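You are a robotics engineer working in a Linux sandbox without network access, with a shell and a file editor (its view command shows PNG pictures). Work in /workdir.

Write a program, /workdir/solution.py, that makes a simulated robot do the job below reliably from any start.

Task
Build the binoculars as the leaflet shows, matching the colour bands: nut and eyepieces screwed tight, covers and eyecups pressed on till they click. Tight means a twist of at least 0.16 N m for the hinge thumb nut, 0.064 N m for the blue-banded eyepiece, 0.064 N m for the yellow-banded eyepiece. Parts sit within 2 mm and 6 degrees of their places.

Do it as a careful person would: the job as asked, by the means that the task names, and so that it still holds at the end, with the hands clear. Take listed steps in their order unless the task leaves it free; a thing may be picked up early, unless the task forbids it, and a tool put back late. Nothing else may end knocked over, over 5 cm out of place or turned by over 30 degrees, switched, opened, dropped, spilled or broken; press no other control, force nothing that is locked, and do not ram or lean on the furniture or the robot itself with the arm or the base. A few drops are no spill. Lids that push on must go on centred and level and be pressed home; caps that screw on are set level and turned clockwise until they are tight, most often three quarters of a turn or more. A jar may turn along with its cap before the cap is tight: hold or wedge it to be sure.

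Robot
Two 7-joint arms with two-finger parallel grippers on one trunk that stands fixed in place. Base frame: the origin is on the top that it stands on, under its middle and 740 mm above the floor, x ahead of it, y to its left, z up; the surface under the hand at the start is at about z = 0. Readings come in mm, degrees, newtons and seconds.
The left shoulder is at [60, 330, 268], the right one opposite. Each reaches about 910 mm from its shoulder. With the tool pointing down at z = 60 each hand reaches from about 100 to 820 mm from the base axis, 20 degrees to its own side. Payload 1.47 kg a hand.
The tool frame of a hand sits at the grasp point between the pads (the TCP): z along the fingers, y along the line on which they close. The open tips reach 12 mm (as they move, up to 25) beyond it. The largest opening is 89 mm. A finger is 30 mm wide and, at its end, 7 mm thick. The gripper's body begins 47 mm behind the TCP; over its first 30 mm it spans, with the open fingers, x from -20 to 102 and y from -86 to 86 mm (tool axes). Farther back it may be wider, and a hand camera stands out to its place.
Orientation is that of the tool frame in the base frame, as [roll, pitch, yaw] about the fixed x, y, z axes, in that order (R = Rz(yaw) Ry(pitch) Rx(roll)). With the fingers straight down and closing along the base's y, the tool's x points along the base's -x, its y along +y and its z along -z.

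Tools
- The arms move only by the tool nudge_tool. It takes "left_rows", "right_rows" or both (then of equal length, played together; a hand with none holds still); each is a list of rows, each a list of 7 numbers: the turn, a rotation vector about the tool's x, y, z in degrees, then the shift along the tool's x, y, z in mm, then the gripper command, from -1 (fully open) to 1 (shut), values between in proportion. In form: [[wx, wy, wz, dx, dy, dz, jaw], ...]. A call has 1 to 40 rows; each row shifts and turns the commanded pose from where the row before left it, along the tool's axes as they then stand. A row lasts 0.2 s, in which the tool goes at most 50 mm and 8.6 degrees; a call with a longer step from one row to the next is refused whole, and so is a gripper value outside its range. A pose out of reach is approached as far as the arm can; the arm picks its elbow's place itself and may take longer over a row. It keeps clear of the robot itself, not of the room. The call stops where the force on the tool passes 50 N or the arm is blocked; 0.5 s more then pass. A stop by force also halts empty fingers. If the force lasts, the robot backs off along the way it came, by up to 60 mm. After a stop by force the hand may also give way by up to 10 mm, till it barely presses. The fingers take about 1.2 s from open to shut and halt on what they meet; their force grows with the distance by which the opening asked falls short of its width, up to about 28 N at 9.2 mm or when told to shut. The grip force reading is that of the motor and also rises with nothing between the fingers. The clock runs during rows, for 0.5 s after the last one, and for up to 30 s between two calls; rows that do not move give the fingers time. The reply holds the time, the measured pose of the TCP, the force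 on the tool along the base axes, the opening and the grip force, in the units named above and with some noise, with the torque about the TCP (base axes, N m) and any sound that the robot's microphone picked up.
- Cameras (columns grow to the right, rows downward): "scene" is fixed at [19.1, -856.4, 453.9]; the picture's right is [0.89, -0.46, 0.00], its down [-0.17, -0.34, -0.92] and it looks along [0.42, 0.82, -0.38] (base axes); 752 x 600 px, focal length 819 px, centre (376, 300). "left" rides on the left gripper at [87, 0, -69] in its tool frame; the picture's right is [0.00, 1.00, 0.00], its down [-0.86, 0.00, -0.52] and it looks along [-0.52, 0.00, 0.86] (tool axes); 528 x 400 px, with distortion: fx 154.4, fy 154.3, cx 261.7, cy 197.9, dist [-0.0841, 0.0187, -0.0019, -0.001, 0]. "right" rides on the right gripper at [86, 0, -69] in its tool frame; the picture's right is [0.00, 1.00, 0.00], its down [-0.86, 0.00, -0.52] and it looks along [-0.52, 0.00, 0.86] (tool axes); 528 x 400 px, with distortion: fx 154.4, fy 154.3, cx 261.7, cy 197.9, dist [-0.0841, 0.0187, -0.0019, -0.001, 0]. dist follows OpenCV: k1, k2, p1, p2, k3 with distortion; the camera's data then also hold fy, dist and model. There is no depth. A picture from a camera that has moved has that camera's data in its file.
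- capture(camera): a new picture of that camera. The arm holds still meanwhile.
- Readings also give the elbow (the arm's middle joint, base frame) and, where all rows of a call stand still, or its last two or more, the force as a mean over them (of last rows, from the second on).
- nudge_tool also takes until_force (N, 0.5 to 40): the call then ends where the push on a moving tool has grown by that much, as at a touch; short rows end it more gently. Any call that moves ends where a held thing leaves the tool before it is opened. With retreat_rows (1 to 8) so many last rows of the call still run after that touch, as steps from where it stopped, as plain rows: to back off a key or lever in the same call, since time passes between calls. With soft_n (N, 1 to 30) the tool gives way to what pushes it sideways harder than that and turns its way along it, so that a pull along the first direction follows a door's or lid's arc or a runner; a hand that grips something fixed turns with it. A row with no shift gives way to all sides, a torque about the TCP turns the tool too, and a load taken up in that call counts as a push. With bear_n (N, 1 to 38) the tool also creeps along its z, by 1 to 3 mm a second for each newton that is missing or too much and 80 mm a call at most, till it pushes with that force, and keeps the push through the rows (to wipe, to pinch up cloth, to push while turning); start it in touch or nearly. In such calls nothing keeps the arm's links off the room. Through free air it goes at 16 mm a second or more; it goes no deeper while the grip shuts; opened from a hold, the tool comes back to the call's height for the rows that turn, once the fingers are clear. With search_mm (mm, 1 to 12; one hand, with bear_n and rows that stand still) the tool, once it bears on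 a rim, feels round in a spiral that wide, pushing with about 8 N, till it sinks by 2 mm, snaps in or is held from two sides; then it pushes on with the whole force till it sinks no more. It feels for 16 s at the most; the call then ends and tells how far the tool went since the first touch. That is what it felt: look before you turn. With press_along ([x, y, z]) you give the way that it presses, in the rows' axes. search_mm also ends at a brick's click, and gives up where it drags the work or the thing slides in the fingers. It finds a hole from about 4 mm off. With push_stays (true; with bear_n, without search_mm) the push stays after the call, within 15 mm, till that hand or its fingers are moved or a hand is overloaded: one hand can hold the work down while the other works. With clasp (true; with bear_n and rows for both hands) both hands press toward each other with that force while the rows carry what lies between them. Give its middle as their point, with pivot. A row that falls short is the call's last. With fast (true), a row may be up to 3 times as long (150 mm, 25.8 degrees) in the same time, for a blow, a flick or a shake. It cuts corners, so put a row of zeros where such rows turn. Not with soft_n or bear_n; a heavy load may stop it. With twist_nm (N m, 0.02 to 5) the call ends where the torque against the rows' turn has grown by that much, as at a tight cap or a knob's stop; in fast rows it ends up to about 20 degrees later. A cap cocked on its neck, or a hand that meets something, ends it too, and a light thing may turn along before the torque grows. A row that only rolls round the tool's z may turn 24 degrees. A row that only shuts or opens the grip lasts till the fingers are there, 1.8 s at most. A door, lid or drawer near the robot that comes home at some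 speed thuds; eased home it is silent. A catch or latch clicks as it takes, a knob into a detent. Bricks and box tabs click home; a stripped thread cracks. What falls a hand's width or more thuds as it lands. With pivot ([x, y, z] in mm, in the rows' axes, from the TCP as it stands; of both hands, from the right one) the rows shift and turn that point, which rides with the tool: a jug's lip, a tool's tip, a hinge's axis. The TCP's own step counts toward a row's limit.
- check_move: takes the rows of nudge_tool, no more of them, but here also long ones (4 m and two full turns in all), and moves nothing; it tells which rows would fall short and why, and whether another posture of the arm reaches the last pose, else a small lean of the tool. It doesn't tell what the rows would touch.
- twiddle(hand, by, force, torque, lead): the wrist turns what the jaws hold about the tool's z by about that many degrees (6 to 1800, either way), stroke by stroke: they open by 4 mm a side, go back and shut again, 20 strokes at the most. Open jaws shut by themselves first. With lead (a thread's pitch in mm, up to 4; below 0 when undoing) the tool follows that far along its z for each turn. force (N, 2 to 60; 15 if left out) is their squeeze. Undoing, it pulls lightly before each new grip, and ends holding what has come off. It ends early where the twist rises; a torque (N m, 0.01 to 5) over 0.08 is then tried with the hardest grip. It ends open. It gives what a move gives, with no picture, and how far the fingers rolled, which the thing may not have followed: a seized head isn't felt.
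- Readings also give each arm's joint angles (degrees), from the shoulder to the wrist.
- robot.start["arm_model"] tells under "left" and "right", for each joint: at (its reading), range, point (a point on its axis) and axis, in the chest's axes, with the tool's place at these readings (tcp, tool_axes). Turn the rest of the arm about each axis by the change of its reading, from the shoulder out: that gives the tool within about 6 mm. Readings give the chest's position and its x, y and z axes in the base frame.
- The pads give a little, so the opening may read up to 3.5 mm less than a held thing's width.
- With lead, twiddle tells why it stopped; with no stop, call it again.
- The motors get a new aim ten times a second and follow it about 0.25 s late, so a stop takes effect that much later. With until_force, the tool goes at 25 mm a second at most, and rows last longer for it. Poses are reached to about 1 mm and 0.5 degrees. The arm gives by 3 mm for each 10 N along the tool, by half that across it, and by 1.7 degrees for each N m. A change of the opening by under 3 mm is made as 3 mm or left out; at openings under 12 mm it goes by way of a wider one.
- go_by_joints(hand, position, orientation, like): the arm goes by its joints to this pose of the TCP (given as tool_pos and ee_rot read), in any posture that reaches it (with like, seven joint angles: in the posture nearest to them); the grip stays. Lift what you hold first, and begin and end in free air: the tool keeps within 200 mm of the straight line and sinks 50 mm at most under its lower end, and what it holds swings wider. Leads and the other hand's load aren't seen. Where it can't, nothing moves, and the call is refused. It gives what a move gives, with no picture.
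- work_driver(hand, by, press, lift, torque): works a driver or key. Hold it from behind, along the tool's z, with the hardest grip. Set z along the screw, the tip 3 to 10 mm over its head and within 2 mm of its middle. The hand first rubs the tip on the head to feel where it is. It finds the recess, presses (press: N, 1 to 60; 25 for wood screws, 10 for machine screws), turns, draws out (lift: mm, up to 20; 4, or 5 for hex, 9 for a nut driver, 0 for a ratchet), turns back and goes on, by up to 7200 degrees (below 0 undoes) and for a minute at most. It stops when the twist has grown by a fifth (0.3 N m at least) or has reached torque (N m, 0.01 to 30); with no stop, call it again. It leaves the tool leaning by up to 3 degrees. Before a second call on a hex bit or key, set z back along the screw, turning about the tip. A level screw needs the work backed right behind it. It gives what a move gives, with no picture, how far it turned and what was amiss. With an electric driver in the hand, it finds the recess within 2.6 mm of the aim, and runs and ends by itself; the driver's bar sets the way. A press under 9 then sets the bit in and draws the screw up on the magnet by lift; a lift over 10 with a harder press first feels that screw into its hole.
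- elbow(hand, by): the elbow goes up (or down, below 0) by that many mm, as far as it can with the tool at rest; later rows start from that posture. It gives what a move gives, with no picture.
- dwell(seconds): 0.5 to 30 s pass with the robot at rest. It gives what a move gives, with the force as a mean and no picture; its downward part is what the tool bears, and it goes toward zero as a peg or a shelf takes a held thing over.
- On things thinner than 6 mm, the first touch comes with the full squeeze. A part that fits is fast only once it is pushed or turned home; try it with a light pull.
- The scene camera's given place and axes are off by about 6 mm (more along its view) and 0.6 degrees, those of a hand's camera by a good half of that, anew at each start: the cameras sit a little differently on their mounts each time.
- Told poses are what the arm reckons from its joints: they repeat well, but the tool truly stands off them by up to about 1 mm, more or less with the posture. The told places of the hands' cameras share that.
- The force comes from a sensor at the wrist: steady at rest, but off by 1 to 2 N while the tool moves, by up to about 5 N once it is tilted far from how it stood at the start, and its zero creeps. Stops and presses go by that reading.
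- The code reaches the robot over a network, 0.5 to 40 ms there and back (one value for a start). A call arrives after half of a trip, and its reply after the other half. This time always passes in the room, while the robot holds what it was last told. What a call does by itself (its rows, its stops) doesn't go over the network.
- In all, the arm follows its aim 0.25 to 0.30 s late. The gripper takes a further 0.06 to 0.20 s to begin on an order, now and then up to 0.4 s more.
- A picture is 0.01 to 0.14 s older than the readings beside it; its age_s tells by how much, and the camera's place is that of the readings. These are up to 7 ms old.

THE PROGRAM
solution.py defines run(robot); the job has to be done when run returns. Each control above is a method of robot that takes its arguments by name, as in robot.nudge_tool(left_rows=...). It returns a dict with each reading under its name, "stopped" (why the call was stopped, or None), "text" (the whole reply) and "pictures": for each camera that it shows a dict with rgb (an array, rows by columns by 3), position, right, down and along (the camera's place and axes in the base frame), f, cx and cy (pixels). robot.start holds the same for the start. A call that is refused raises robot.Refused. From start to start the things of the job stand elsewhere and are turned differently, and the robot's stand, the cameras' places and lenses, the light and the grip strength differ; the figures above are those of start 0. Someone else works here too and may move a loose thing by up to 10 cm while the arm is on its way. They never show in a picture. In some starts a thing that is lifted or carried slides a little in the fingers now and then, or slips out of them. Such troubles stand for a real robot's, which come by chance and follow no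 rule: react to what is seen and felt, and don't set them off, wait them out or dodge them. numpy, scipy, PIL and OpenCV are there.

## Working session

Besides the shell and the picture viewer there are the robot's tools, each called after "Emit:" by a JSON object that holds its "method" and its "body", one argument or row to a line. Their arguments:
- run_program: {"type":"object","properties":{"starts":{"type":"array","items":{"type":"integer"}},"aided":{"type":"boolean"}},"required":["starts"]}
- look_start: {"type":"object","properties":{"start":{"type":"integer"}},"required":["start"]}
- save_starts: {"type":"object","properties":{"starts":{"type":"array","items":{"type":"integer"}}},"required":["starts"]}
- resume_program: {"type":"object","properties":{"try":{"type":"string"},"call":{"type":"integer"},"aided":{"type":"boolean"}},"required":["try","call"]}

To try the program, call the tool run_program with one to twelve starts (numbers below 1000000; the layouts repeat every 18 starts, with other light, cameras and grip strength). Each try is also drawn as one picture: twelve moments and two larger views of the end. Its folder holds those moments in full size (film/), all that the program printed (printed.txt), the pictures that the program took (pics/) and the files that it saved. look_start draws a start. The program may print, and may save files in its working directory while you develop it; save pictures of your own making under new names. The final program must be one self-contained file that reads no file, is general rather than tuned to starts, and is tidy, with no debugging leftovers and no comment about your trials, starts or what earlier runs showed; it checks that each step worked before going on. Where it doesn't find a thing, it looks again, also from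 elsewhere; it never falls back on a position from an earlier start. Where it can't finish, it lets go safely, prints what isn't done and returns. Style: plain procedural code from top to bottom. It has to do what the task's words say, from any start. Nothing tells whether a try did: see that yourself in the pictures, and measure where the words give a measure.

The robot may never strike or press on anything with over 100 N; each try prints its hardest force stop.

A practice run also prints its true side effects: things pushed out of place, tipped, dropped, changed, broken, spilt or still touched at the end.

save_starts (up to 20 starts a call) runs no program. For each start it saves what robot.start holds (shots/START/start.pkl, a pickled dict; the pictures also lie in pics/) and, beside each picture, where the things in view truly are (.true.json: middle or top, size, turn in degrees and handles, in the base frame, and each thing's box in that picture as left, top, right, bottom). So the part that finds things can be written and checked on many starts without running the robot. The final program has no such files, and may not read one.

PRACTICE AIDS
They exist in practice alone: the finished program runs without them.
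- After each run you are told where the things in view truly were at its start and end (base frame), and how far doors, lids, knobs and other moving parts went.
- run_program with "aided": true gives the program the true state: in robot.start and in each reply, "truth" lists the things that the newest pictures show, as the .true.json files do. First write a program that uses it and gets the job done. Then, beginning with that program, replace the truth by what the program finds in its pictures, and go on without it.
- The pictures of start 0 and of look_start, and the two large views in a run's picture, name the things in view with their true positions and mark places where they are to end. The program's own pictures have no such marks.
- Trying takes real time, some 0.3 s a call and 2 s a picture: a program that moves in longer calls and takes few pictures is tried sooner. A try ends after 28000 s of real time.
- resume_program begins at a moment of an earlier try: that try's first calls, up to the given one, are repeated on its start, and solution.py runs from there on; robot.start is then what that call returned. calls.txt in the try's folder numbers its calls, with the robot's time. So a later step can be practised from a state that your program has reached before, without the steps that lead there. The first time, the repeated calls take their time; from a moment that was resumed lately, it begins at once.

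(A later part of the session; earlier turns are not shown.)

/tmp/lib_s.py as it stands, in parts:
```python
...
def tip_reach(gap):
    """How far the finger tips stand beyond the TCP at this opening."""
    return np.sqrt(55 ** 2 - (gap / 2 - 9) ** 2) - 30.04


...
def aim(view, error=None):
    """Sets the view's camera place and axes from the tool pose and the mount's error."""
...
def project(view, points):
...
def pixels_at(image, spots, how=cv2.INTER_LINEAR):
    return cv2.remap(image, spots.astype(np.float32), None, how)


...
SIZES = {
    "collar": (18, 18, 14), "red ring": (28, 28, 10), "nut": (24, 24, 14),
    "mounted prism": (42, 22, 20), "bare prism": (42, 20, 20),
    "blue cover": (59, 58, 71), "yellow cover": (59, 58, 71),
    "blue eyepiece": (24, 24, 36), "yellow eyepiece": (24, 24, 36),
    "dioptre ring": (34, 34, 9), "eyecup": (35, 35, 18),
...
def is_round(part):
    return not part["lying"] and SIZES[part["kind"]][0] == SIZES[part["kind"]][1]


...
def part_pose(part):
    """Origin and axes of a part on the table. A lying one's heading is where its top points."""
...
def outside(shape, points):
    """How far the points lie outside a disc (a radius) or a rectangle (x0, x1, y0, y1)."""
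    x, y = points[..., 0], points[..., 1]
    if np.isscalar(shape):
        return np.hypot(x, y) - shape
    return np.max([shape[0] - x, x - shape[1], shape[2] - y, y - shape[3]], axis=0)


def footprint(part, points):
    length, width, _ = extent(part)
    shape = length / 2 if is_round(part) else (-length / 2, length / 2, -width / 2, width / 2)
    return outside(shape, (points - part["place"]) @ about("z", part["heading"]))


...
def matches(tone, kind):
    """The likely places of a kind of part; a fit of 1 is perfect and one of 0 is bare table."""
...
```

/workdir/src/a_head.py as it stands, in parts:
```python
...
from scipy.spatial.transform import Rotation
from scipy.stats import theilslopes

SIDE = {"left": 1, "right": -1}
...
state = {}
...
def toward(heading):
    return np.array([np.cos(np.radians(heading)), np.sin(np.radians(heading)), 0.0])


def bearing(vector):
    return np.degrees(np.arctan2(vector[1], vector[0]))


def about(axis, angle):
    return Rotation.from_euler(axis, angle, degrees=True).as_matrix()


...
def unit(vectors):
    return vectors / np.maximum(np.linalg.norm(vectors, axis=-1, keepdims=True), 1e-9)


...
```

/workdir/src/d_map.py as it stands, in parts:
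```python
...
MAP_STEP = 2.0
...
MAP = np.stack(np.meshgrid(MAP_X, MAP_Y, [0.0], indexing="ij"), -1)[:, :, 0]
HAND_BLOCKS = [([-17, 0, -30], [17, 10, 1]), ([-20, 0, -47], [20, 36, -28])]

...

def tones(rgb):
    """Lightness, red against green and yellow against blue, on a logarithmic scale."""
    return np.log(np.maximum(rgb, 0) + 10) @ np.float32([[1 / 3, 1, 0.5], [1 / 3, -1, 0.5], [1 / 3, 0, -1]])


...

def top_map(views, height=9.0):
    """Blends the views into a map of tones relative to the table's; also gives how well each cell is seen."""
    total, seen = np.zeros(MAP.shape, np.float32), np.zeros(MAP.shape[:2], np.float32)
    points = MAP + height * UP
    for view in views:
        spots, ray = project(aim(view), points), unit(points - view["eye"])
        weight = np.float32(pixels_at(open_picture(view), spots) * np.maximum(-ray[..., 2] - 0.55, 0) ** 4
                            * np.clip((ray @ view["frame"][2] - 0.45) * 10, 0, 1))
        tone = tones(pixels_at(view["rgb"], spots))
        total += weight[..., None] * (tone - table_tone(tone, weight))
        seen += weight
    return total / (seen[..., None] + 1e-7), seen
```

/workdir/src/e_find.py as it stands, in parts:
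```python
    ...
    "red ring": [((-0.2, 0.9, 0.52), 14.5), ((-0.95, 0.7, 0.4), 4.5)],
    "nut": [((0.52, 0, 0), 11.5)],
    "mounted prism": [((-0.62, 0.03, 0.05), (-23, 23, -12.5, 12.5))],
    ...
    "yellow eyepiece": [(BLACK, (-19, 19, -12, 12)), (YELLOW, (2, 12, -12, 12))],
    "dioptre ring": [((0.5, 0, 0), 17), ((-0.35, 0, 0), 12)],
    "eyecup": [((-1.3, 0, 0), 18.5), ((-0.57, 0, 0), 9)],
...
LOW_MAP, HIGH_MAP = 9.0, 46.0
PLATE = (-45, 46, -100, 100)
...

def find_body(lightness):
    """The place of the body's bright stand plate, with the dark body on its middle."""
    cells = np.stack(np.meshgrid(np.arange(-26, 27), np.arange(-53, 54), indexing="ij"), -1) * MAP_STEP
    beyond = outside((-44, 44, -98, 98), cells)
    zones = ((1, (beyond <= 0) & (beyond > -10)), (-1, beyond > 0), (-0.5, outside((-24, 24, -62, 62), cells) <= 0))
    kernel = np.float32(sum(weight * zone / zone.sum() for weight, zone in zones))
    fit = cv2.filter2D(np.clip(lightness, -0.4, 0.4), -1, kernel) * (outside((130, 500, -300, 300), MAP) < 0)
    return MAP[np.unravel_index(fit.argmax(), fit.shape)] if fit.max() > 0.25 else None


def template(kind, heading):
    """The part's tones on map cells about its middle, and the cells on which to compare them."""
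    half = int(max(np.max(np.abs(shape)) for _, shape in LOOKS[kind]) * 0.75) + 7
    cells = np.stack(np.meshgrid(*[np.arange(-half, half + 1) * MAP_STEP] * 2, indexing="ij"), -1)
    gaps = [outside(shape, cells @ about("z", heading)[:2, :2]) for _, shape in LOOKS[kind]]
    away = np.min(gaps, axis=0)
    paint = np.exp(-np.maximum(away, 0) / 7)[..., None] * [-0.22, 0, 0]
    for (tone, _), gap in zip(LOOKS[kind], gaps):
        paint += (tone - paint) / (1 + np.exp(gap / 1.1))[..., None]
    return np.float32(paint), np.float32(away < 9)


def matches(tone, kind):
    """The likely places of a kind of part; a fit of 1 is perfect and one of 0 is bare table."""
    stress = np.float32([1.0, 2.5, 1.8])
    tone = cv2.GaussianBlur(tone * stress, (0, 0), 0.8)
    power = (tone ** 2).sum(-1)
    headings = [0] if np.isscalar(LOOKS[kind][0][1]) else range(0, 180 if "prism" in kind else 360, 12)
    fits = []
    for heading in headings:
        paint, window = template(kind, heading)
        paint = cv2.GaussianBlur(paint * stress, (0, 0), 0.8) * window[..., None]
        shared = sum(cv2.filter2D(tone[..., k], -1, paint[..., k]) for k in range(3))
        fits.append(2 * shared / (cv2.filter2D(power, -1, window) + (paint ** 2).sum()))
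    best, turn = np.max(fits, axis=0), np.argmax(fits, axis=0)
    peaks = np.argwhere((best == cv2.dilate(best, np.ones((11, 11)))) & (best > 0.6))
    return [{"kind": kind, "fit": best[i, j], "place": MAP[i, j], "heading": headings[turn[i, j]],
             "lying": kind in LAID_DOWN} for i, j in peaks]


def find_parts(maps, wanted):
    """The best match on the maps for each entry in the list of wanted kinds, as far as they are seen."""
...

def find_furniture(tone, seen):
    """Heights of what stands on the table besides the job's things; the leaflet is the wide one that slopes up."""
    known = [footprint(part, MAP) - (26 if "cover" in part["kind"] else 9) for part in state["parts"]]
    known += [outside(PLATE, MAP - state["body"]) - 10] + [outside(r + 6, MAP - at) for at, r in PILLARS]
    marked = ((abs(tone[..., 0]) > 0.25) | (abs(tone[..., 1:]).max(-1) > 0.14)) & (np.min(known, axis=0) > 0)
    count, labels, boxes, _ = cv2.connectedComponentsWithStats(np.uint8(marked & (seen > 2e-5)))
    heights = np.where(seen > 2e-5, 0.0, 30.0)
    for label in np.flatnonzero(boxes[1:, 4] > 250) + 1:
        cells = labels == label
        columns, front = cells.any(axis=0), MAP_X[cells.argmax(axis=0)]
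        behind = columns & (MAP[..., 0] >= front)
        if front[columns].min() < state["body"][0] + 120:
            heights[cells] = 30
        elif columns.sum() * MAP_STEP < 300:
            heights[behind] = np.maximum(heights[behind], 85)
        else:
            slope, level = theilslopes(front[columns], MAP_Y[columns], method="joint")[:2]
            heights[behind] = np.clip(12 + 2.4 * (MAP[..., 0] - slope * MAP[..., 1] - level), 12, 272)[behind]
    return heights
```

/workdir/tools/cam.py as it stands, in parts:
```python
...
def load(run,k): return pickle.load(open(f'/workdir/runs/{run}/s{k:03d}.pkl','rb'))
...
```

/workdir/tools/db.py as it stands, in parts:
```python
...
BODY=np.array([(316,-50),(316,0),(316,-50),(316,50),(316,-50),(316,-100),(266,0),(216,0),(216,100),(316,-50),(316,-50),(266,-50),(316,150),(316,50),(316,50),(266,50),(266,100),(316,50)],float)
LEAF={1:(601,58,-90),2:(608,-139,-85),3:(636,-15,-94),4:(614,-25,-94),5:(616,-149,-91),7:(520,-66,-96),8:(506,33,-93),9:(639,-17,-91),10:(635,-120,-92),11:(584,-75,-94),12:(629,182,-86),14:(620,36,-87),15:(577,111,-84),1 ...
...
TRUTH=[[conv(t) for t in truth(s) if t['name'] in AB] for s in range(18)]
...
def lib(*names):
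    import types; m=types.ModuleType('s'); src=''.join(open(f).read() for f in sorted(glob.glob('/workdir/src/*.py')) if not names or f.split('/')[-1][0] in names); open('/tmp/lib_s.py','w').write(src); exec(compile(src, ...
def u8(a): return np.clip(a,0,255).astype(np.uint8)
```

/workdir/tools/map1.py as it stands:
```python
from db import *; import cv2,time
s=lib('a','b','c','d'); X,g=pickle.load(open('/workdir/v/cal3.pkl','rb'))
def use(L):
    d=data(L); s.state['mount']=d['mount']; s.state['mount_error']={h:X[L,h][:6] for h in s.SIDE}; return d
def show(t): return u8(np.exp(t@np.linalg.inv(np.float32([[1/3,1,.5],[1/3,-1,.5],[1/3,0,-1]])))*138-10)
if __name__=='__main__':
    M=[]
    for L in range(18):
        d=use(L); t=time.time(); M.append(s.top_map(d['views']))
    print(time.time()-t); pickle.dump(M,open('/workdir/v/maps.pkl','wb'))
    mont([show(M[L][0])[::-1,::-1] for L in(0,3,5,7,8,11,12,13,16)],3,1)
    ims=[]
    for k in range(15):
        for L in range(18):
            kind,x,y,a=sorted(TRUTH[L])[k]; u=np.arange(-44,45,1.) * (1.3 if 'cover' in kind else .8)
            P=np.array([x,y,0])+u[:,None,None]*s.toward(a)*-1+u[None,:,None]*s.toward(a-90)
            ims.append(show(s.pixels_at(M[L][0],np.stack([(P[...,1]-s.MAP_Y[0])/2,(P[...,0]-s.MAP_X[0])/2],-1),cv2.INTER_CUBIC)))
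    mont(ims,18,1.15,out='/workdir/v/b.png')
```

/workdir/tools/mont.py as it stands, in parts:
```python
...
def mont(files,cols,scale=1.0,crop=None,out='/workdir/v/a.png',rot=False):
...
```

View /workdir/v/a.png

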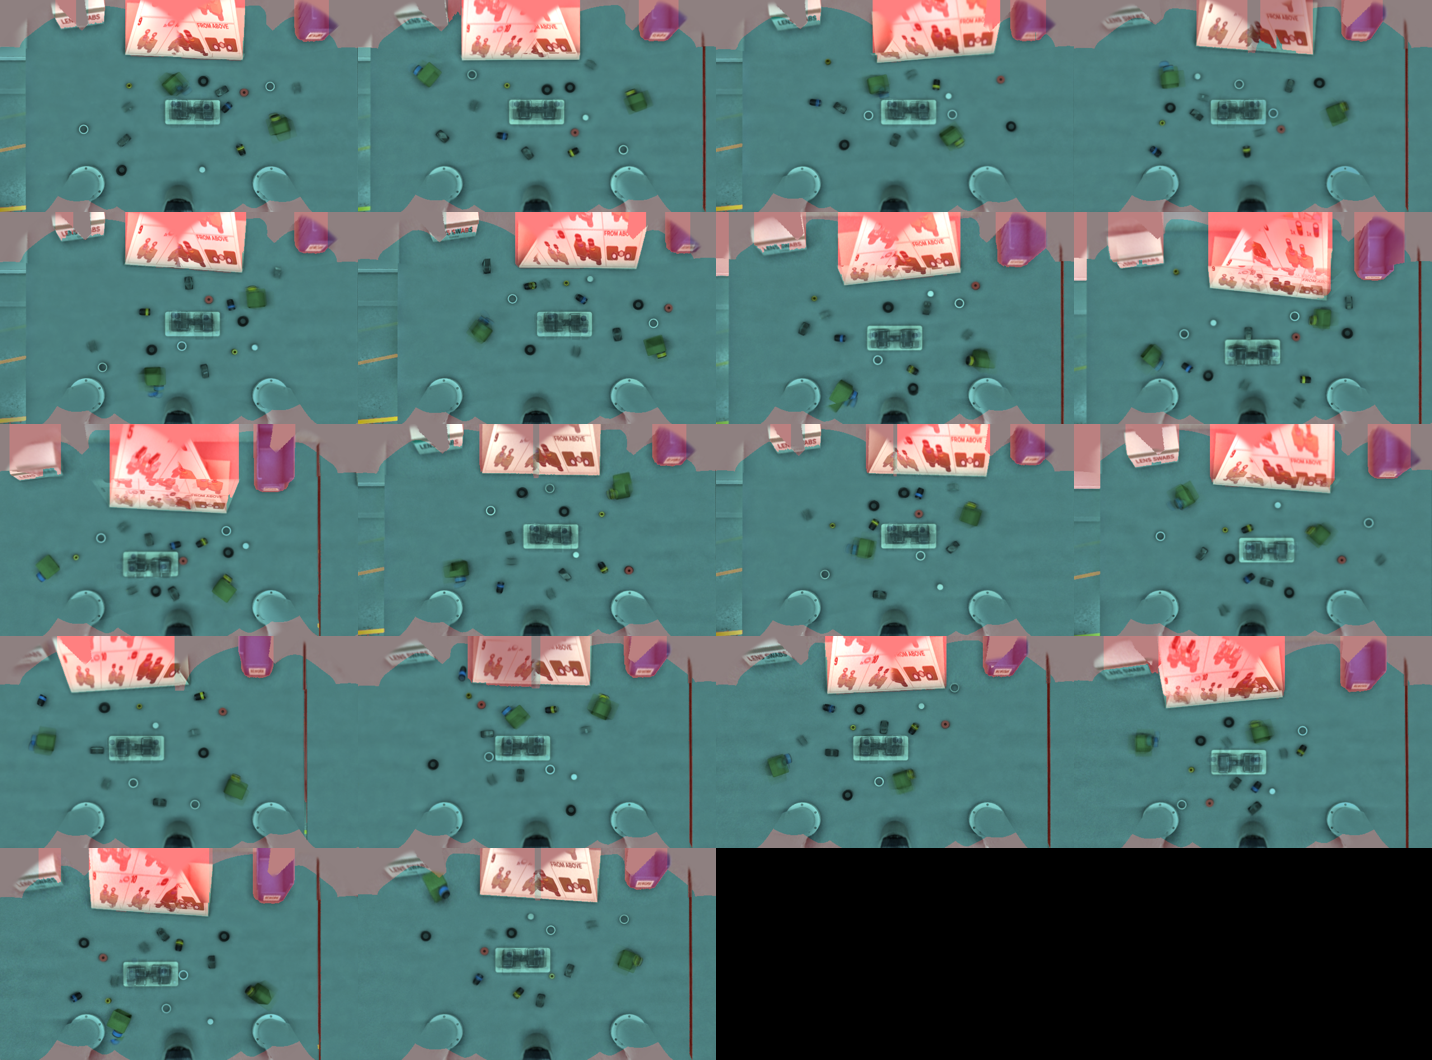

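```bash
cd /workdir; python3 - <<'EOF'
f='/workdir/src/d_map.py'; t=open(f).read()
a=t.index('HAND_BLOCKS'); b=t.index('def tones')
t=t[:a]+'''

def corners(x0, x1, y0, y1, z0, z1, step=1000):
    """Points that fill a box, at least its corners."""
    sides = [np.linspace(low, high, int((high - low) / step) + 2) for low, high in ((x0, x1), (y0, y1), (z0, z1))]
    return np.stack(np.meshgrid(*sides), -1).reshape(-1, 3)


def open_picture(view, hiding=()):
    """Weights of the view's pixels: none on the hand or on what hides the table, and fading toward those."""
    half = view["gap"] / 2
    fingers = [corners(-17, 17, half - 1, half + 9, -30, tip_reach(view["gap"]) + 1),
               corners(-20, 20, half - 1, half + 35, -47, -28)]
    free = np.zeros(view["rgb"].shape[:2], np.uint8)
    free[2:280, 2:-2] = 1
    for solid in [view["position"] + block * [1, side, 1] @ view["axes"].T for block in fingers for side in (1, -1)] + list(hiding):
        spots = np.clip(project(view, solid), -2000, 2000)
        cv2.fillConvexPoly(free, cv2.convexHull(np.round(spots).astype(np.int32)), 0)
    return cv2.distanceTransform(free, cv2.DIST_L2, 3)


'''+t[b:]
t=t.replace('"""Weights of the view\'s pixels: none on the hand or on what hides the table, and fading toward those."""','"""How many pixels each pixel lies from the hand, from the given solids and from the picture\'s border."""')
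t=t.replace('def top_map(views, height=9.0):','def top_map(views, height, hiding=()):')
t=t.replace('''        weight = np.float32(pixels_at(open_picture(view), spots) * np.maximum(-ray[..., 2] - 0.55, 0) ** 4
''','''        clear = np.minimum(open_picture(view) / 15, 1) * np.minimum(open_picture(view, hiding) / 3, 1)
        weight = np.float32(pixels_at(clear, spots) * np.maximum(-ray[..., 2] - 0.5, 0) ** 4
''')
open(f,'w').write(t)
f='/workdir/src/e_find.py'; t=open(f).read()
a=t.index('def find_body'); b=t.index('def template')
t=t[:a]+'''def best_pattern(picture, zones, headings, region):
    """Where in a region of the map the weighted means over some rectangles add up highest: fit, place, heading."""
    half = int(max(np.abs(shape).max() for _, shape, _ in zones) / MAP_STEP) + 4
    cells = np.stack(np.meshgrid(*[np.arange(-half, half + 1) * MAP_STEP] * 2, indexing="ij"), -1)
    results = []
    for heading in headings:
        gaps = [(weight, outside(shape, cells @ about("z", heading)[:2, :2]), depth) for weight, shape, depth in zones]
        masks = [(weight, (gap <= 0) & (gap > -depth)) for weight, gap, depth in gaps]
        fit = cv2.filter2D(picture, -1, np.float32(sum(weight * mask / mask.sum() for weight, mask in masks)))
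        fit *= outside(region, MAP) < 0
        results.append((fit.max(), MAP[np.unravel_index(fit.argmax(), fit.shape)], heading))
    return max(results, key=lambda result: result[0])


def find_stand_and_leaflet(views):
    """Finds the bright stand plate with the dark body on it, and the leaflet's pale front edge behind them."""
    tone = top_map(views, LOW_MAP)[0]
    zones = ((1, (-44, 44, -98, 98), 10), (-1, (-52, 52, -106, 106), 8), (-0.5, (-24, 24, -62, 62), 24))
    fit, state["body"], _ = best_pattern(np.clip(tone[..., 0], -0.4, 0.4), zones, [0], (130, 500, -300, 300))
    pale = np.clip(tone[..., 0] + 2 * tone[..., 2], -0.1, 0.5)
    zones = ((1, (0, 10, -210, 210), 9), (-1, (-12, -2, -210, 210), 9))
    state["leaflet"] = best_pattern(pale, zones, np.arange(-15, 15.1, 1.5), (state["body"][0] + 120, 700, -400, 400))[1:]
    state["leaflet"][0][0] -= 0
    return fit > 0.25


def tall_things():
    """The leaflet and the body, as points whose hulls hide the table behind them."""
    place, heading = state["leaflet"]
    sheet = corners(0, 1, -212, 212, 0, 268, step=30)
    sheet[:, 0] = sheet[:, 2] / 2.4 + sheet[:, 0] * (268 - sheet[:, 2]) * 0.7 - 4
    return [place + sheet @ about("z", heading).T, state["body"] + corners(-31, 31, -76, 76, 9, state["top"] - 12)]


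'''+t[b:]
t=t.replace('    state["leaflet"][0][0] -= 0\n','')
t=t[:t.index('def find_furniture')]+'''def find_furniture(tone, seen):
    """The heights of what stands on the table besides the job's own things."""
    known = [footprint(part, MAP) - (26 if "cover" in part["kind"] else 9) for part in state["parts"]]
    place, heading = state["leaflet"]
    on_leaflet = (MAP - place) @ about("z", heading)
    known += [outside(PLATE, MAP - state["body"]) - 10, outside((-12, 400, -220, 220), on_leaflet)]
    marked = ((abs(tone[..., 0]) > 0.25) | (abs(tone[..., 1:]).max(-1) > 0.14)) & (np.min(known, axis=0) > 0)
    marked = cv2.morphologyEx(np.uint8(marked & (MAP[..., 0] > state["body"][0] + 120)), cv2.MORPH_OPEN, np.ones((8, 8)))
    heights = np.maximum(85.0 * np.maximum.accumulate(marked, axis=0), 8.0 * (seen < 2e-5))
    slope = np.clip(14 + 2.4 * on_leaflet[..., 0], 5, 272) * (outside((-8, 400, -213, 213), on_leaflet) < 0)
    return np.maximum(heights, slope)
'''
open(f,'w').write(t)
f='/workdir/src/a_head.py'; t=open(f).read(); t=t.replace('from scipy.stats import theilslopes\n',''); open(f,'w').write(t)
EOF
cat > tools/det3.py <<'EOF'
from map1 import *
s=lib('a','b','c','d','e'); E={}; OUT=[]; ims=[]; MM=[]
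import map1; map1.s=s
for L in range(18):
    V=use(L)['views']; s.state['top']=105; ok=s.find_stand_and_leaflet(V); maps={h:s.top_map(V,h,s.tall_things()) for h in(9.,46.)}; MM.append(maps)
    F=s.state['parts']=s.find_parts({h:m[0] for h,m in maps.items()},[t[0] for t in TRUTH[L]]); out=[]
    lf=s.state['leaflet']; print(L,ok,s.state['body'][:2]-BODY[L],lf,(np.array(LEAF[L])-[*(lf[0]+100*s.toward(lf[1]))[:2],lf[1]-90]) if L in LEAF else '')
    for kind,x,y,a in TRUTH[L]:
        c=[p for p in F if p['kind']==kind and np.hypot(*(p['place'][:2]-[x,y]))<12]
        if not c: print(L,'MISS',kind,x,y,[(p['place'],p['fit']) for p in F if p['kind']==kind]); continue
        p=c[0]; E.setdefault(kind,[]).append((p['fit'],np.hypot(*(p['place'][:2]-[x,y]))))
    h=s.find_furniture(*maps[9.]); OUT.append((s.state['body'],lf,F,h)); im=show(maps[9.][0]).copy(); im[...,0]=u8(im[...,0]*.8+np.sqrt(h)*9); ims.append(im[::-1,::-1])
pickle.dump(OUT,open('/workdir/v/found.pkl','wb')); pickle.dump(MM,open('/workdir/v/maps2.pkl','wb')); mont(ims,4,.56)
for k,v in E.items(): v=np.array(v); print(f'{k:16s} fit',np.percentile(v[:,0],[0,10,50]),'err',np.percentile(v[:,1],[50,100]))
EOF
cd tools; python3 det3.py
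```

```text
0 True [0. 0.] (array([514., -20.,   0.]), np.float64(-3.0)) 
1 True [2. 0.] (array([504.,  58.,   0.]), np.float64(0.0)) [-3.  0.  0.]
2 True [2. 0.] (array([ 512., -150.,    0.]), np.float64(4.5)) [-3.69  3.15  0.5 ]
3 True [2. 2.] (array([538.,  -8.,   0.]), np.float64(-4.5)) [-1.69  0.85  0.5 ]
4 True [2. 0.] (array([518., -16.,   0.]), np.float64(-4.5)) [-3.69 -1.15  0.5 ]
5 True [2. 0.] (array([ 520., -148.,    0.]), np.float64(-1.5)) [-3.97  1.62  0.5 ]
6 True [0. 0.] (array([480., -30.,   0.]), np.float64(6.0)) 
7 True [2. 0.] (array([424., -58.,   0.]), np.float64(-6.0)) [-3.45  2.45  0.  ]
8 True [0. 0.] (array([410.,  40.,   0.]), np.float64(-3.0)) [-3.86 -1.77  0.  ]
9 True [0. 0.] (array([540., -14.,   0.]), np.float64(-1.5)) [-0.97 -0.38  0.5 ]
10 True [2. 0.] (array([ 536., -118.,    0.]), np.float64(-1.5)) [-0.97  0.62 -0.5 ]
11 True [0. 0.] (array([488., -64.,   0.]), np.float64(-4.5)) [-3.69 -3.15  0.5 ]
12 True [0. 2.] (array([530., 176.,   0.]), np.float64(4.5)) [-0.69 -1.85 -0.5 ]
13 True [2. 0.] (array([548.,  20.,   0.]), np.float64(-1.5)) 
14 True [2. 0.] (array([522.,  32.,   0.]), np.float64(3.0)) [-1.86 -1.23  0.  ]
14 MISS dioptre ring 534.0 -214.0 [(array([196.,  56.,   0.]), np.float32(0.86888564))]
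15 True [0. 0.] (array([480., 104.,   0.]), np.float64(6.0)) [-2.45 -3.45  0.  ]
16 True [0. 0.] (array([488., 104.,   0.]), np.float64(-4.5)) [-2.69  0.85  0.5 ]
17 True [2. 0.] (array([538.,  -6.,   0.]), np.float64(-3.0)) 
collar           fit [0.87 0.95 0.98] err [1.   2.24]
red ring         fit [0.98 0.99 0.99] err [1. 2.]
mounted prism    fit [0.84 0.88 0.94] err [1.41 8.6 ]
bare prism       fit [0.83 0.88 0.94] err [2.   5.39]
dioptre ring     fit [0.67 0.74 0.85] err [1. 2.]
nut              fit [0.72 0.8  0.89] err [1.21 3.16]
blue cover       fit [0.86 0.89 0.93] err [1.71 9.06]
blue eyepiece    fit [0.85 0.93 0.95] err [ 1.41 11.18]
eyecup           fit [0.97 0.98 0.99] err [1.41 2.24]
yellow cover     fit [0.85 0.9  0.93] err [3.08 8.06]
yellow eyepiece  fit [0.88 0.91 0.92] err [1.71 4.47]
```

View /workdir/v/a.png

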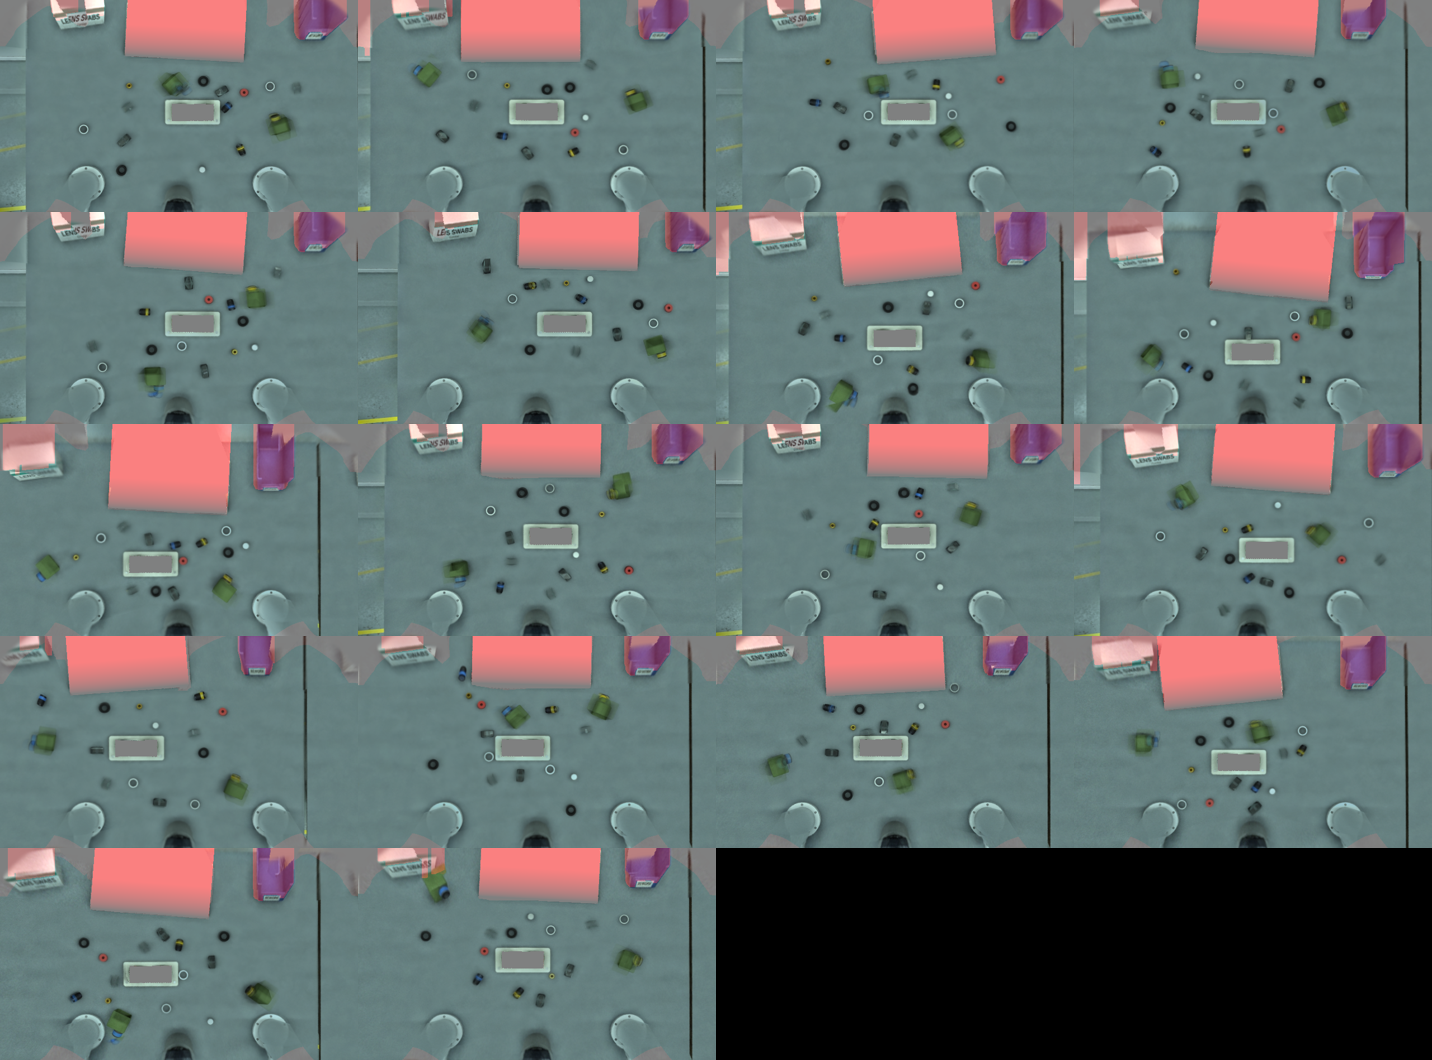

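```bash
cd /workdir/tools; cat > det5.py <<'EOF'
from map1 import *
s=lib('a','b','c','d','e'); MM=pickle.load(open('/workdir/v/maps2.pkl','rb')); ims=[]
for K in('dioptre ring','nut','bare prism'):
  R=[]
  for L in range(18):
    t=MM[L][9.][0]; lk=s.matches(t,K)
    for kind,x,y,a in TRUTH[L]:
        if kind==K:
            f=max([p['fit'] for p in lk if np.hypot(*(p['place'][:2]-[x,y]))<6]+[0]); i,j=int((x+40)/2),int((y+640)/2); R.append((f,L,t[i-16:i+17,j-16:j+17]))
  R.sort(key=lambda r:r[0]); R=R[:10]+R[-2:]; print([(round(float(r[0]),2),r[1]) for r in R]); ims+=[show(r[2]) for r in R]
  print(np.array([[r[2][abs(np.hypot(*np.mgrid[-16:17,-16:17])*2-q)<1.1,0].mean() for q in(0,6,10,12,14,16,18,20,24)] for r in R[:3]+R[-2:]]))
mont(ims,12,3.5)
EOF
python3 det5.py
```

```text
[(0.0, 14), (0.67, 4), (0.69, 9), (0.7, 16), (0.7, 10), (0.74, 17), (0.74, 1), (0.76, 0), (0.77, 15), (0.8, 0), (0.91, 2), (0.93, 13)]
[[-0.27 -0.33 -0.41 -0.27  0.12  0.09 -0.14 -0.16 -0.08]
 [-0.47 -0.51 -0.48 -0.15  0.09  0.11 -0.05 -0.18 -0.1 ]
 [-0.31 -0.36 -0.35 -0.14  0.07  0.1  -0.06 -0.16 -0.07]
 [-0.25 -0.28 -0.26  0.02  0.31  0.27  0.03 -0.09 -0.05]
 [-0.3  -0.34 -0.37  0.02  0.4   0.35  0.02 -0.12 -0.05]]
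[(0.72, 17), (0.8, 3), (0.81, 5), (0.82, 14), (0.85, 16), (0.85, 0), (0.86, 10), (0.88, 4), (0.89, 1), (0.89, 12), (0.95, 13), (0.96, 11)]
[[ 0.35  0.34  0.12 -0.13 -0.21 -0.17 -0.12 -0.08 -0.02]
 [ 0.4   0.39  0.11 -0.09 -0.16 -0.15 -0.11 -0.07 -0.02]
 [ 0.41  0.41  0.19 -0.14 -0.21 -0.16 -0.11 -0.08 -0.02]
 [ 0.52  0.51  0.27 -0.06 -0.15 -0.13 -0.1  -0.07 -0.03]
 [ 0.46  0.46  0.27 -0.03 -0.15 -0.13 -0.09 -0.06 -0.01]]
[(0.0, 14), (0.83, 10), (0.87, 6), (0.87, 3), (0.88, 2), (0.89, 13), (0.89, 7), (0.9, 15), (0.91, 12), (0.91, 2), (0.96, 11), (0.97, 16)]
[[-0.26 -0.27 -0.36 -0.39 -0.29 -0.18 -0.13 -0.07 -0.02]
 [-0.17 -0.17 -0.18 -0.18 -0.17 -0.14 -0.14 -0.11 -0.05]
 [-0.15 -0.19 -0.21 -0.21 -0.2  -0.17 -0.14 -0.11 -0.04]
 [-0.32 -0.33 -0.33 -0.31 -0.28 -0.24 -0.19 -0.15 -0.07]
 [-0.35 -0.35 -0.35 -0.33 -0.31 -0.26 -0.22 -0.17 -0.08]]
```

View /workdir/v/a.png

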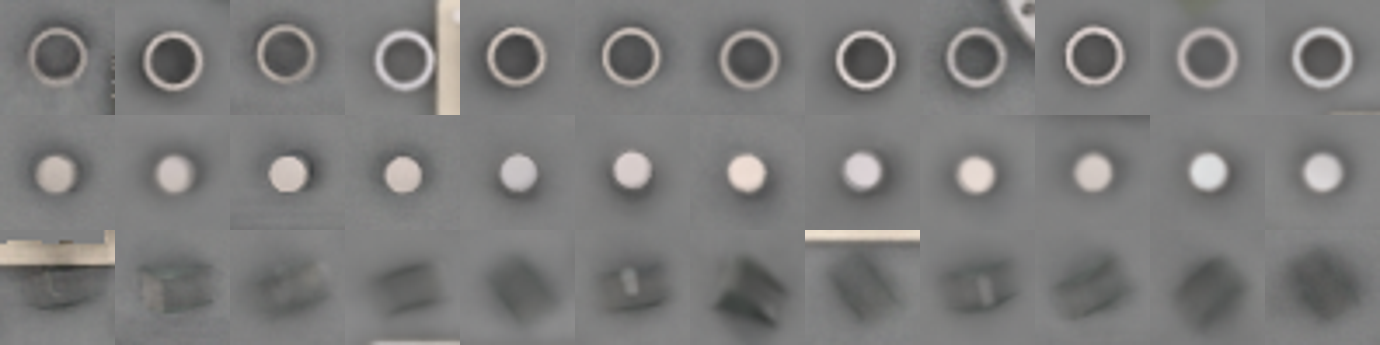

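```bash
cd /workdir; sed -i 's/"dioptre ring": \[((0.5, 0, 0), 17), ((-0.35, 0, 0), 12)\]/"dioptre ring": [((0.4, 0.04, 0.08), 17), ((-0.38, 0, 0.02), 12.3)]/; s/"nut": \[((0.52, 0, 0), 11.5)\]/"nut": [((0.47, 0.04, 0.08), 11.3)]/; s/(best > 0.6)/(best > 0.55)/; s/abs(tone\[..., 0\]) > 0.25) | (abs(tone\[..., 1:\]).max(-1) > 0.14/abs(tone[..., 0]) > 0.2) | (abs(tone[..., 1:]).max(-1) > 0.1/' src/e_find.py
cat > src/f_fit.py <<'EOF'


# ---------------------------------------------------------------- measuring a part by its edges

def circle(radius, z, x=0.0, y=0.0):
    angles = np.linspace(0, 2 * np.pi, 32, endpoint=False)
    return np.c_[x + radius * np.cos(angles), y + radius * np.sin(angles), np.full(32, z)]


def drum(radius, z0, z1, x=0.0, y=0.0):
    return np.vstack([circle(radius, z0, x, y), circle(radius, z1, x, y)])


def cover_solids(side):
    posts = [np.vstack([drum(5, 0, 50, x, y), circle(2, 54, x, y)]) for x in (-24.6, 24.6) for y in (-24, 24)]
    return [np.vstack(posts), drum(15.3, 54, 71, -10.9, -9.6 * side)]


EYEPIECE = [drum(10.4, 0, 6), drum(11.2, 6, 20), drum(11.9, 20, 36)]
# Each part is made of convex solids; its rims are circles that show within its outline from above.
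SOLIDS = {
    "collar": [drum(9, 0, 14)], "red ring": [drum(14, 0, 10)], "nut": [drum(12, 0, 14)],
    "mounted prism": [corners(-21, 21, -11, 11, 0, 20)],
    "bare prism": [np.vstack([corners(-21, 21, -10, 10, 0, 1.5), corners(-3, 3, -10, 10, 19, 20)])],
    "blue cover": cover_solids(1), "yellow cover": cover_solids(-1),
    "blue eyepiece": EYEPIECE, "yellow eyepiece": EYEPIECE,
    "dioptre ring": [drum(17, 0, 9)], "eyecup": [np.vstack([circle(15.5, 0), circle(17.5, 18)])],
}
RIMS = {"collar": [circle(4.6, 14)], "red ring": [circle(4.6, 10)], "dioptre ring": [circle(12.8, 9)]}


def outline(view, kind, origin, axes):
    """Points on the edges of a part as the view sees them, and for each a point a little farther along its edge."""
    solids = [origin + solid @ axes.T for solid in SOLIDS[kind] + RIMS.get(kind, [])]
    flats = [np.float32(project(view, solid)) for solid in solids]
    hulls = [cv2.convexHull(flat, returnPoints=False)[:, 0] for flat in flats]
    edges = []
    for k, hull in enumerate(hulls):
        loop = np.r_[hull, hull[0]]
        way = np.r_[0, np.cumsum(np.linalg.norm(np.diff(flats[k][loop], axis=0), axis=1))]
        marks = np.arange(0, way[-1] - 0.3, max(1.5, way[-1] / 150)) + [[0], [0.3]]
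        pairs = np.stack([np.interp(marks, way, values) for values in solids[k][loop].T], -1)
        others = [flats[m][hulls[m]] for m in range(len(SOLIDS[kind])) if m != k < len(SOLIDS[kind])]
        shown = [all(cv2.pointPolygonTest(other, spot, True) < -1 for other in others) for spot in project(view, pairs[0]).tolist()]
        edges.append(pairs[:, shown])
    return np.concatenate(edges, axis=1)


def normals(view, points, ahead):
    along = project(view, ahead) - project(view, points)
    return unit(np.c_[-along[:, 1], along[:, 0]])


def slopes(view):
    """The colour gradients of a view, relative to its usual brightness, and its open pixels."""
    if "slopes" not in view:
        smooth = cv2.GaussianBlur(view["rgb"], (0, 0), 0.7) / np.median(view["rgb"][20:200, 150:380])
        view["slopes"] = np.gradient(smooth, axis=1), np.gradient(smooth, axis=0), open_picture(view)
    return view["slopes"]


def edge_support(view, spots, across):
    """How clearly the view shows an edge at each spot, from 0 to 1."""
    right, down, _ = slopes(view)
    change = (pixels_at(right, spots, cv2.INTER_CUBIC) * across[:, :1] + pixels_at(down, spots, cv2.INTER_CUBIC) * across[:, 1:])
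    strength = np.linalg.norm(change, axis=-1)
    return strength / (strength + 0.12)


def shifted(points, middle, frame, move):
    """Points after a move in the plane of the frame's first two axes and a turn about its third."""
    return (points - middle) @ Rotation.from_rotvec(frame[:, 2] * move[2], degrees=True).as_matrix().T + middle + frame[:, :2] @ move[:2]


def fit_pose(views, kind, origin, axes, frame, reach, turn):
    """Slides and turns a part in the frame's plane till its outline meets the edges in the views best."""
    while reach > 0.15:
        middle = origin + axes[:, 2] * SIZES[kind][2] / 2
        steps = np.linspace(-1, 1, 15 if reach > 3 else 7)
        moves = np.stack(np.meshgrid(steps * reach, steps * reach, np.linspace(-turn, turn, 7 if turn else 1)), -1).reshape(-1, 3)
        total, count = np.zeros(len(moves)), 1e-9
        for view in views:
            points, ahead = outline(view, kind, origin, axes)
            spots = project(view, points)
            shown = pixels_at(slopes(view)[2], spots[None])[0] > 1
            if shown.sum() > 5:
                rates = np.array([project(view, shifted(points, middle, frame, move)) - spots for move in np.eye(3)])
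                trials = spots[shown] + np.tensordot(moves, rates[:, shown], 1)
                total += edge_support(view, trials, normals(view, points, ahead)[shown]).sum(1)
                count += shown.sum()
        move = moves[total.argmax()]
        origin, axes = shifted(origin, middle, frame, move), Rotation.from_rotvec(frame[:, 2] * move[2], degrees=True).as_matrix() @ axes
        reach, turn = reach / 3.5, turn / 2.5
    return origin, axes, total.max() / count


def measure(part, views, reach, turn):
    """The part with the place and heading that the views show, and their support for it."""
    start = part_pose(part)[1]
    origin, axes, support = fit_pose(views, part["kind"], *part_pose(part), np.eye(3), reach, 0 if is_round(part) else turn)
    middle = origin + axes[:, 2] * SIZES[part["kind"]][2] / 2
    return dict(part, place=middle * [1, 1, 0], heading=part["heading"] + bearing((axes @ start.T)[:, 0]), support=support)


def sharpen(part, views):
    """Measures a part from the map in the views that see it most steeply."""
    def steepness(view):
        shown = pixels_at(slopes(view)[2], project(view, part["place"][None, None]))[0, 0] > 12
        return shown * unit(view["eye"] - part["place"])[2]
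    views = sorted(views, key=steepness)[-4:]
    turns = range(0, 180, 20) if part["kind"] == "bare prism" else [0]
    trials = [measure(dict(part, heading=part["heading"] + turn), views, 8, 12) for turn in turns]
    return max(trials, key=lambda trial: trial["support"])
EOF
cat > tools/fit1.py <<'EOF'
from map1 import *
s=lib('a','b','c','d','e','f'); import map1; map1.s=s; MM=pickle.load(open('/workdir/v/maps2.pkl','rb')); O=pickle.load(open('/workdir/v/found.pkl','rb')); E={}; OUT=[]
for L in range(18):
    V=[s.aim(v) for v in use(L)['views']]; s.state['body'],s.state['leaflet']=O[L][:2]; t=time.time()
    F=s.state['parts']=[s.sharpen(p,V) for p in s.find_parts({h:m[0] for h,m in MM[L].items()},[t[0] for t in TRUTH[L]])]; t=time.time()-t
    OUT.append((O[L][0],O[L][1],F,s.find_furniture(*MM[L][9.])))
    for kind,x,y,a in TRUTH[L]:
        c=[p for p in F if p['kind']==kind and np.hypot(*(p['place'][:2]-[x,y]))<16]
        if not c: print(L,'MISS',kind,x,y,[(p['place'],p['fit']) for p in F if p['kind']==kind]); continue
        p=c[0]; m=180 if 'prism' in kind else 360; e=(p['place']-[x,y,0])@s.about('z',a); da=0 if s.is_round(p) else (p['heading']-a+m/2)%m-m/2
        E.setdefault(kind,[]).append((p['fit'],p['support'],e[0],e[1],np.hypot(*e[:2]),da))
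        if np.hypot(*e[:2])>4 or abs(da)>8: print(L,kind,x,y,e[:2],round(da),round(p['support'],2))
pickle.dump(OUT,open('/workdir/v/found2.pkl','wb')); print(t)
for k,v in E.items(): v=np.array(v); print(f'{k:16s} fit',np.percentile(v[:,0],[0,50]),'sup',np.percentile(v[:,1],[0,50,100]),'bias',np.median(v[:,[2,3,5]],0),'err',np.percentile(v[:,4],[50,90]),np.percentile(abs(v[:,5]),[50,90]))
EOF
cd tools; python3 fit1.py
```

```text
5 blue eyepiece 407.0 -160.0 [0.29 0.18] 90 0.71
7 mounted prism 283.0 15.0 [ -0.59 -12.1 ] 38 0.36
7 bare prism 96.0 28.0 [ 0.17 -0.29] -56 0.28
9 bare prism 226.0 92.0 [-4.36  0.41] -4 0.37Traceback (most recent call last):
  File "/workdir/tools/fit1.py", line 5, in <module>
    F=s.state['parts']=[s.sharpen(p,V) for p in s.find_parts({h:m[0] for h,m in MM[L].items()},[t[0] for t in TRUTH[L]])]; t=time.time()-t
                        ~~~~~~~~~^^^^^
  File "/tmp/lib_s.py", line 568, in sharpen
    trials = [measure(dict(part, heading=part["heading"] + turn), views, 8, 12) for turn in turns]
              ~~~~~~~^^^^^^^^^^^^^^^^^^^^^^^^^^^^^^^^^^^^^^^^^^^^^^^^^^^^^^^^^^
  File "/tmp/lib_s.py", line 556, in measure
    origin, axes, support = fit_pose(views, part["kind"], *part_pose(part), np.eye(3), reach, 0 if is_round(part) else turn)
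                            ~~~~~~~~^^^^^^^^^^^^^^^^^^^^^^^^^^^^^^^^^^^^^^^^^^^^^^^^^^^^^^^^^^^^^^^^^^^^^^^^^^^^^^^^^^^^^^^^
  File "/tmp/lib_s.py", line 541, in fit_pose
    shown = pixels_at(slopes(view)[2], spots[None])[0] > 1
            ~~~~~~~~~^^^^^^^^^^^^^^^^^^^^^^^^^^^^^^
  File "/tmp/lib_s.py", line 239, in pixels_at
    return cv2.remap(image, spots.astype(np.float32), None, how)
           ~~~~~~~~~^^^^^^^^^^^^^^^^^^^^^^^^^^^^^^^^^^^^^^^^^^^^
cv2.error: OpenCV(4.12.0) /io/opencv/modules/imgproc/src/imgwarp.cpp:1703: error: (-215:Assertion failed) !_map1.empty() in function 'remap'
```

```bash
cd /workdir; python3 - <<'EOF'
f='src/f_fit.py'; t=open(f).read()
t=t.replace('''    views = sorted(views, key=steepness)[-4:]
''','''    views = [view for view in sorted(views, key=steepness)[-4:] if steepness(view) > 0.5]
''').replace('''            points, ahead = outline(view, kind, origin, axes)
            spots''','''            if abs(project(view, middle) - view["centre"]).max() > 300:
                continue
            points, ahead = outline(view, kind, origin, axes)
            spots''')
open(f,'w').write(t)
EOF
cd tools; python3 fit1.py
```

```text
5 blue eyepiece 407.0 -160.0 [0.29 0.18] 90 0.71
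7 mounted prism 283.0 15.0 [ -0.59 -12.1 ] 38 0.36
7 bare prism 96.0 28.0 [ 0.17 -0.29] -56 0.28
9 bare prism 226.0 92.0 [-4.36  0.41] -4 0.37
14 mounted prism 391.0 39.0 [-0.9  -2.14] -22 0.41
14 bare prism 374.0 98.0 [ 0.82 -0.8 ] -8 0.47
15 bare prism 339.0 93.0 [-9.74 -0.91] -24 0.33
17 bare prism 446.0 -195.0 [-2.79 -0.  ] -8 0.33
7.014025449752808
collar           fit [0.87 0.98] sup [0.6  0.68 0.76] bias [ 0.32 -0.05  0.  ] err [0.95 1.86] [0. 0.]
red ring         fit [0.98 0.99] sup [0.63 0.67 0.72] bias [-0.02  0.21  0.  ] err [0.67 1.25] [0. 0.]
mounted prism    fit [0.84 0.94] sup [0.36 0.62 0.72] bias [ 0.4   0.21 -0.24] err [0.86 1.71] [0.4  0.97]
bare prism       fit [0.83 0.94] sup [0.28 0.37 0.52] bias [ 0.11  0.14 -0.35] err [1.09 2.91] [1.68 7.7 ]
dioptre ring     fit [0.79 0.9 ] sup [0.55 0.71 0.82] bias [-0.04 -0.07  0.  ] err [0.78 1.47] [0. 0.]
nut              fit [0.84 0.92] sup [0.42 0.52 0.62] bias [0.04 0.46 0.  ] err [1.18 2.88] [0. 0.]
blue cover       fit [0.86 0.93] sup [0.48 0.53 0.61] bias [-0.    0.09 -0.25] err [0.69 1.22] [0.45 0.88]
blue eyepiece    fit [0.85 0.95] sup [0.63 0.68 0.75] bias [ 0.35 -0.46 -0.34] err [0.74 1.15] [0.63 1.35]
eyecup           fit [0.97 0.99] sup [0.66 0.73 0.77] bias [-0.02  0.03  0.  ] err [0.88 1.57] [0. 0.]
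yellow cover     fit [0.85 0.93] sup [0.5  0.54 0.59] bias [ 0.01  0.29 -0.12] err [0.78 1.44] [0.59 0.76]
yellow eyepiece  fit [0.88 0.92] sup [0.65 0.71 0.75] bias [ 0.06  0.02 -0.51] err [0.44 1.27] [0.62 0.86]
```

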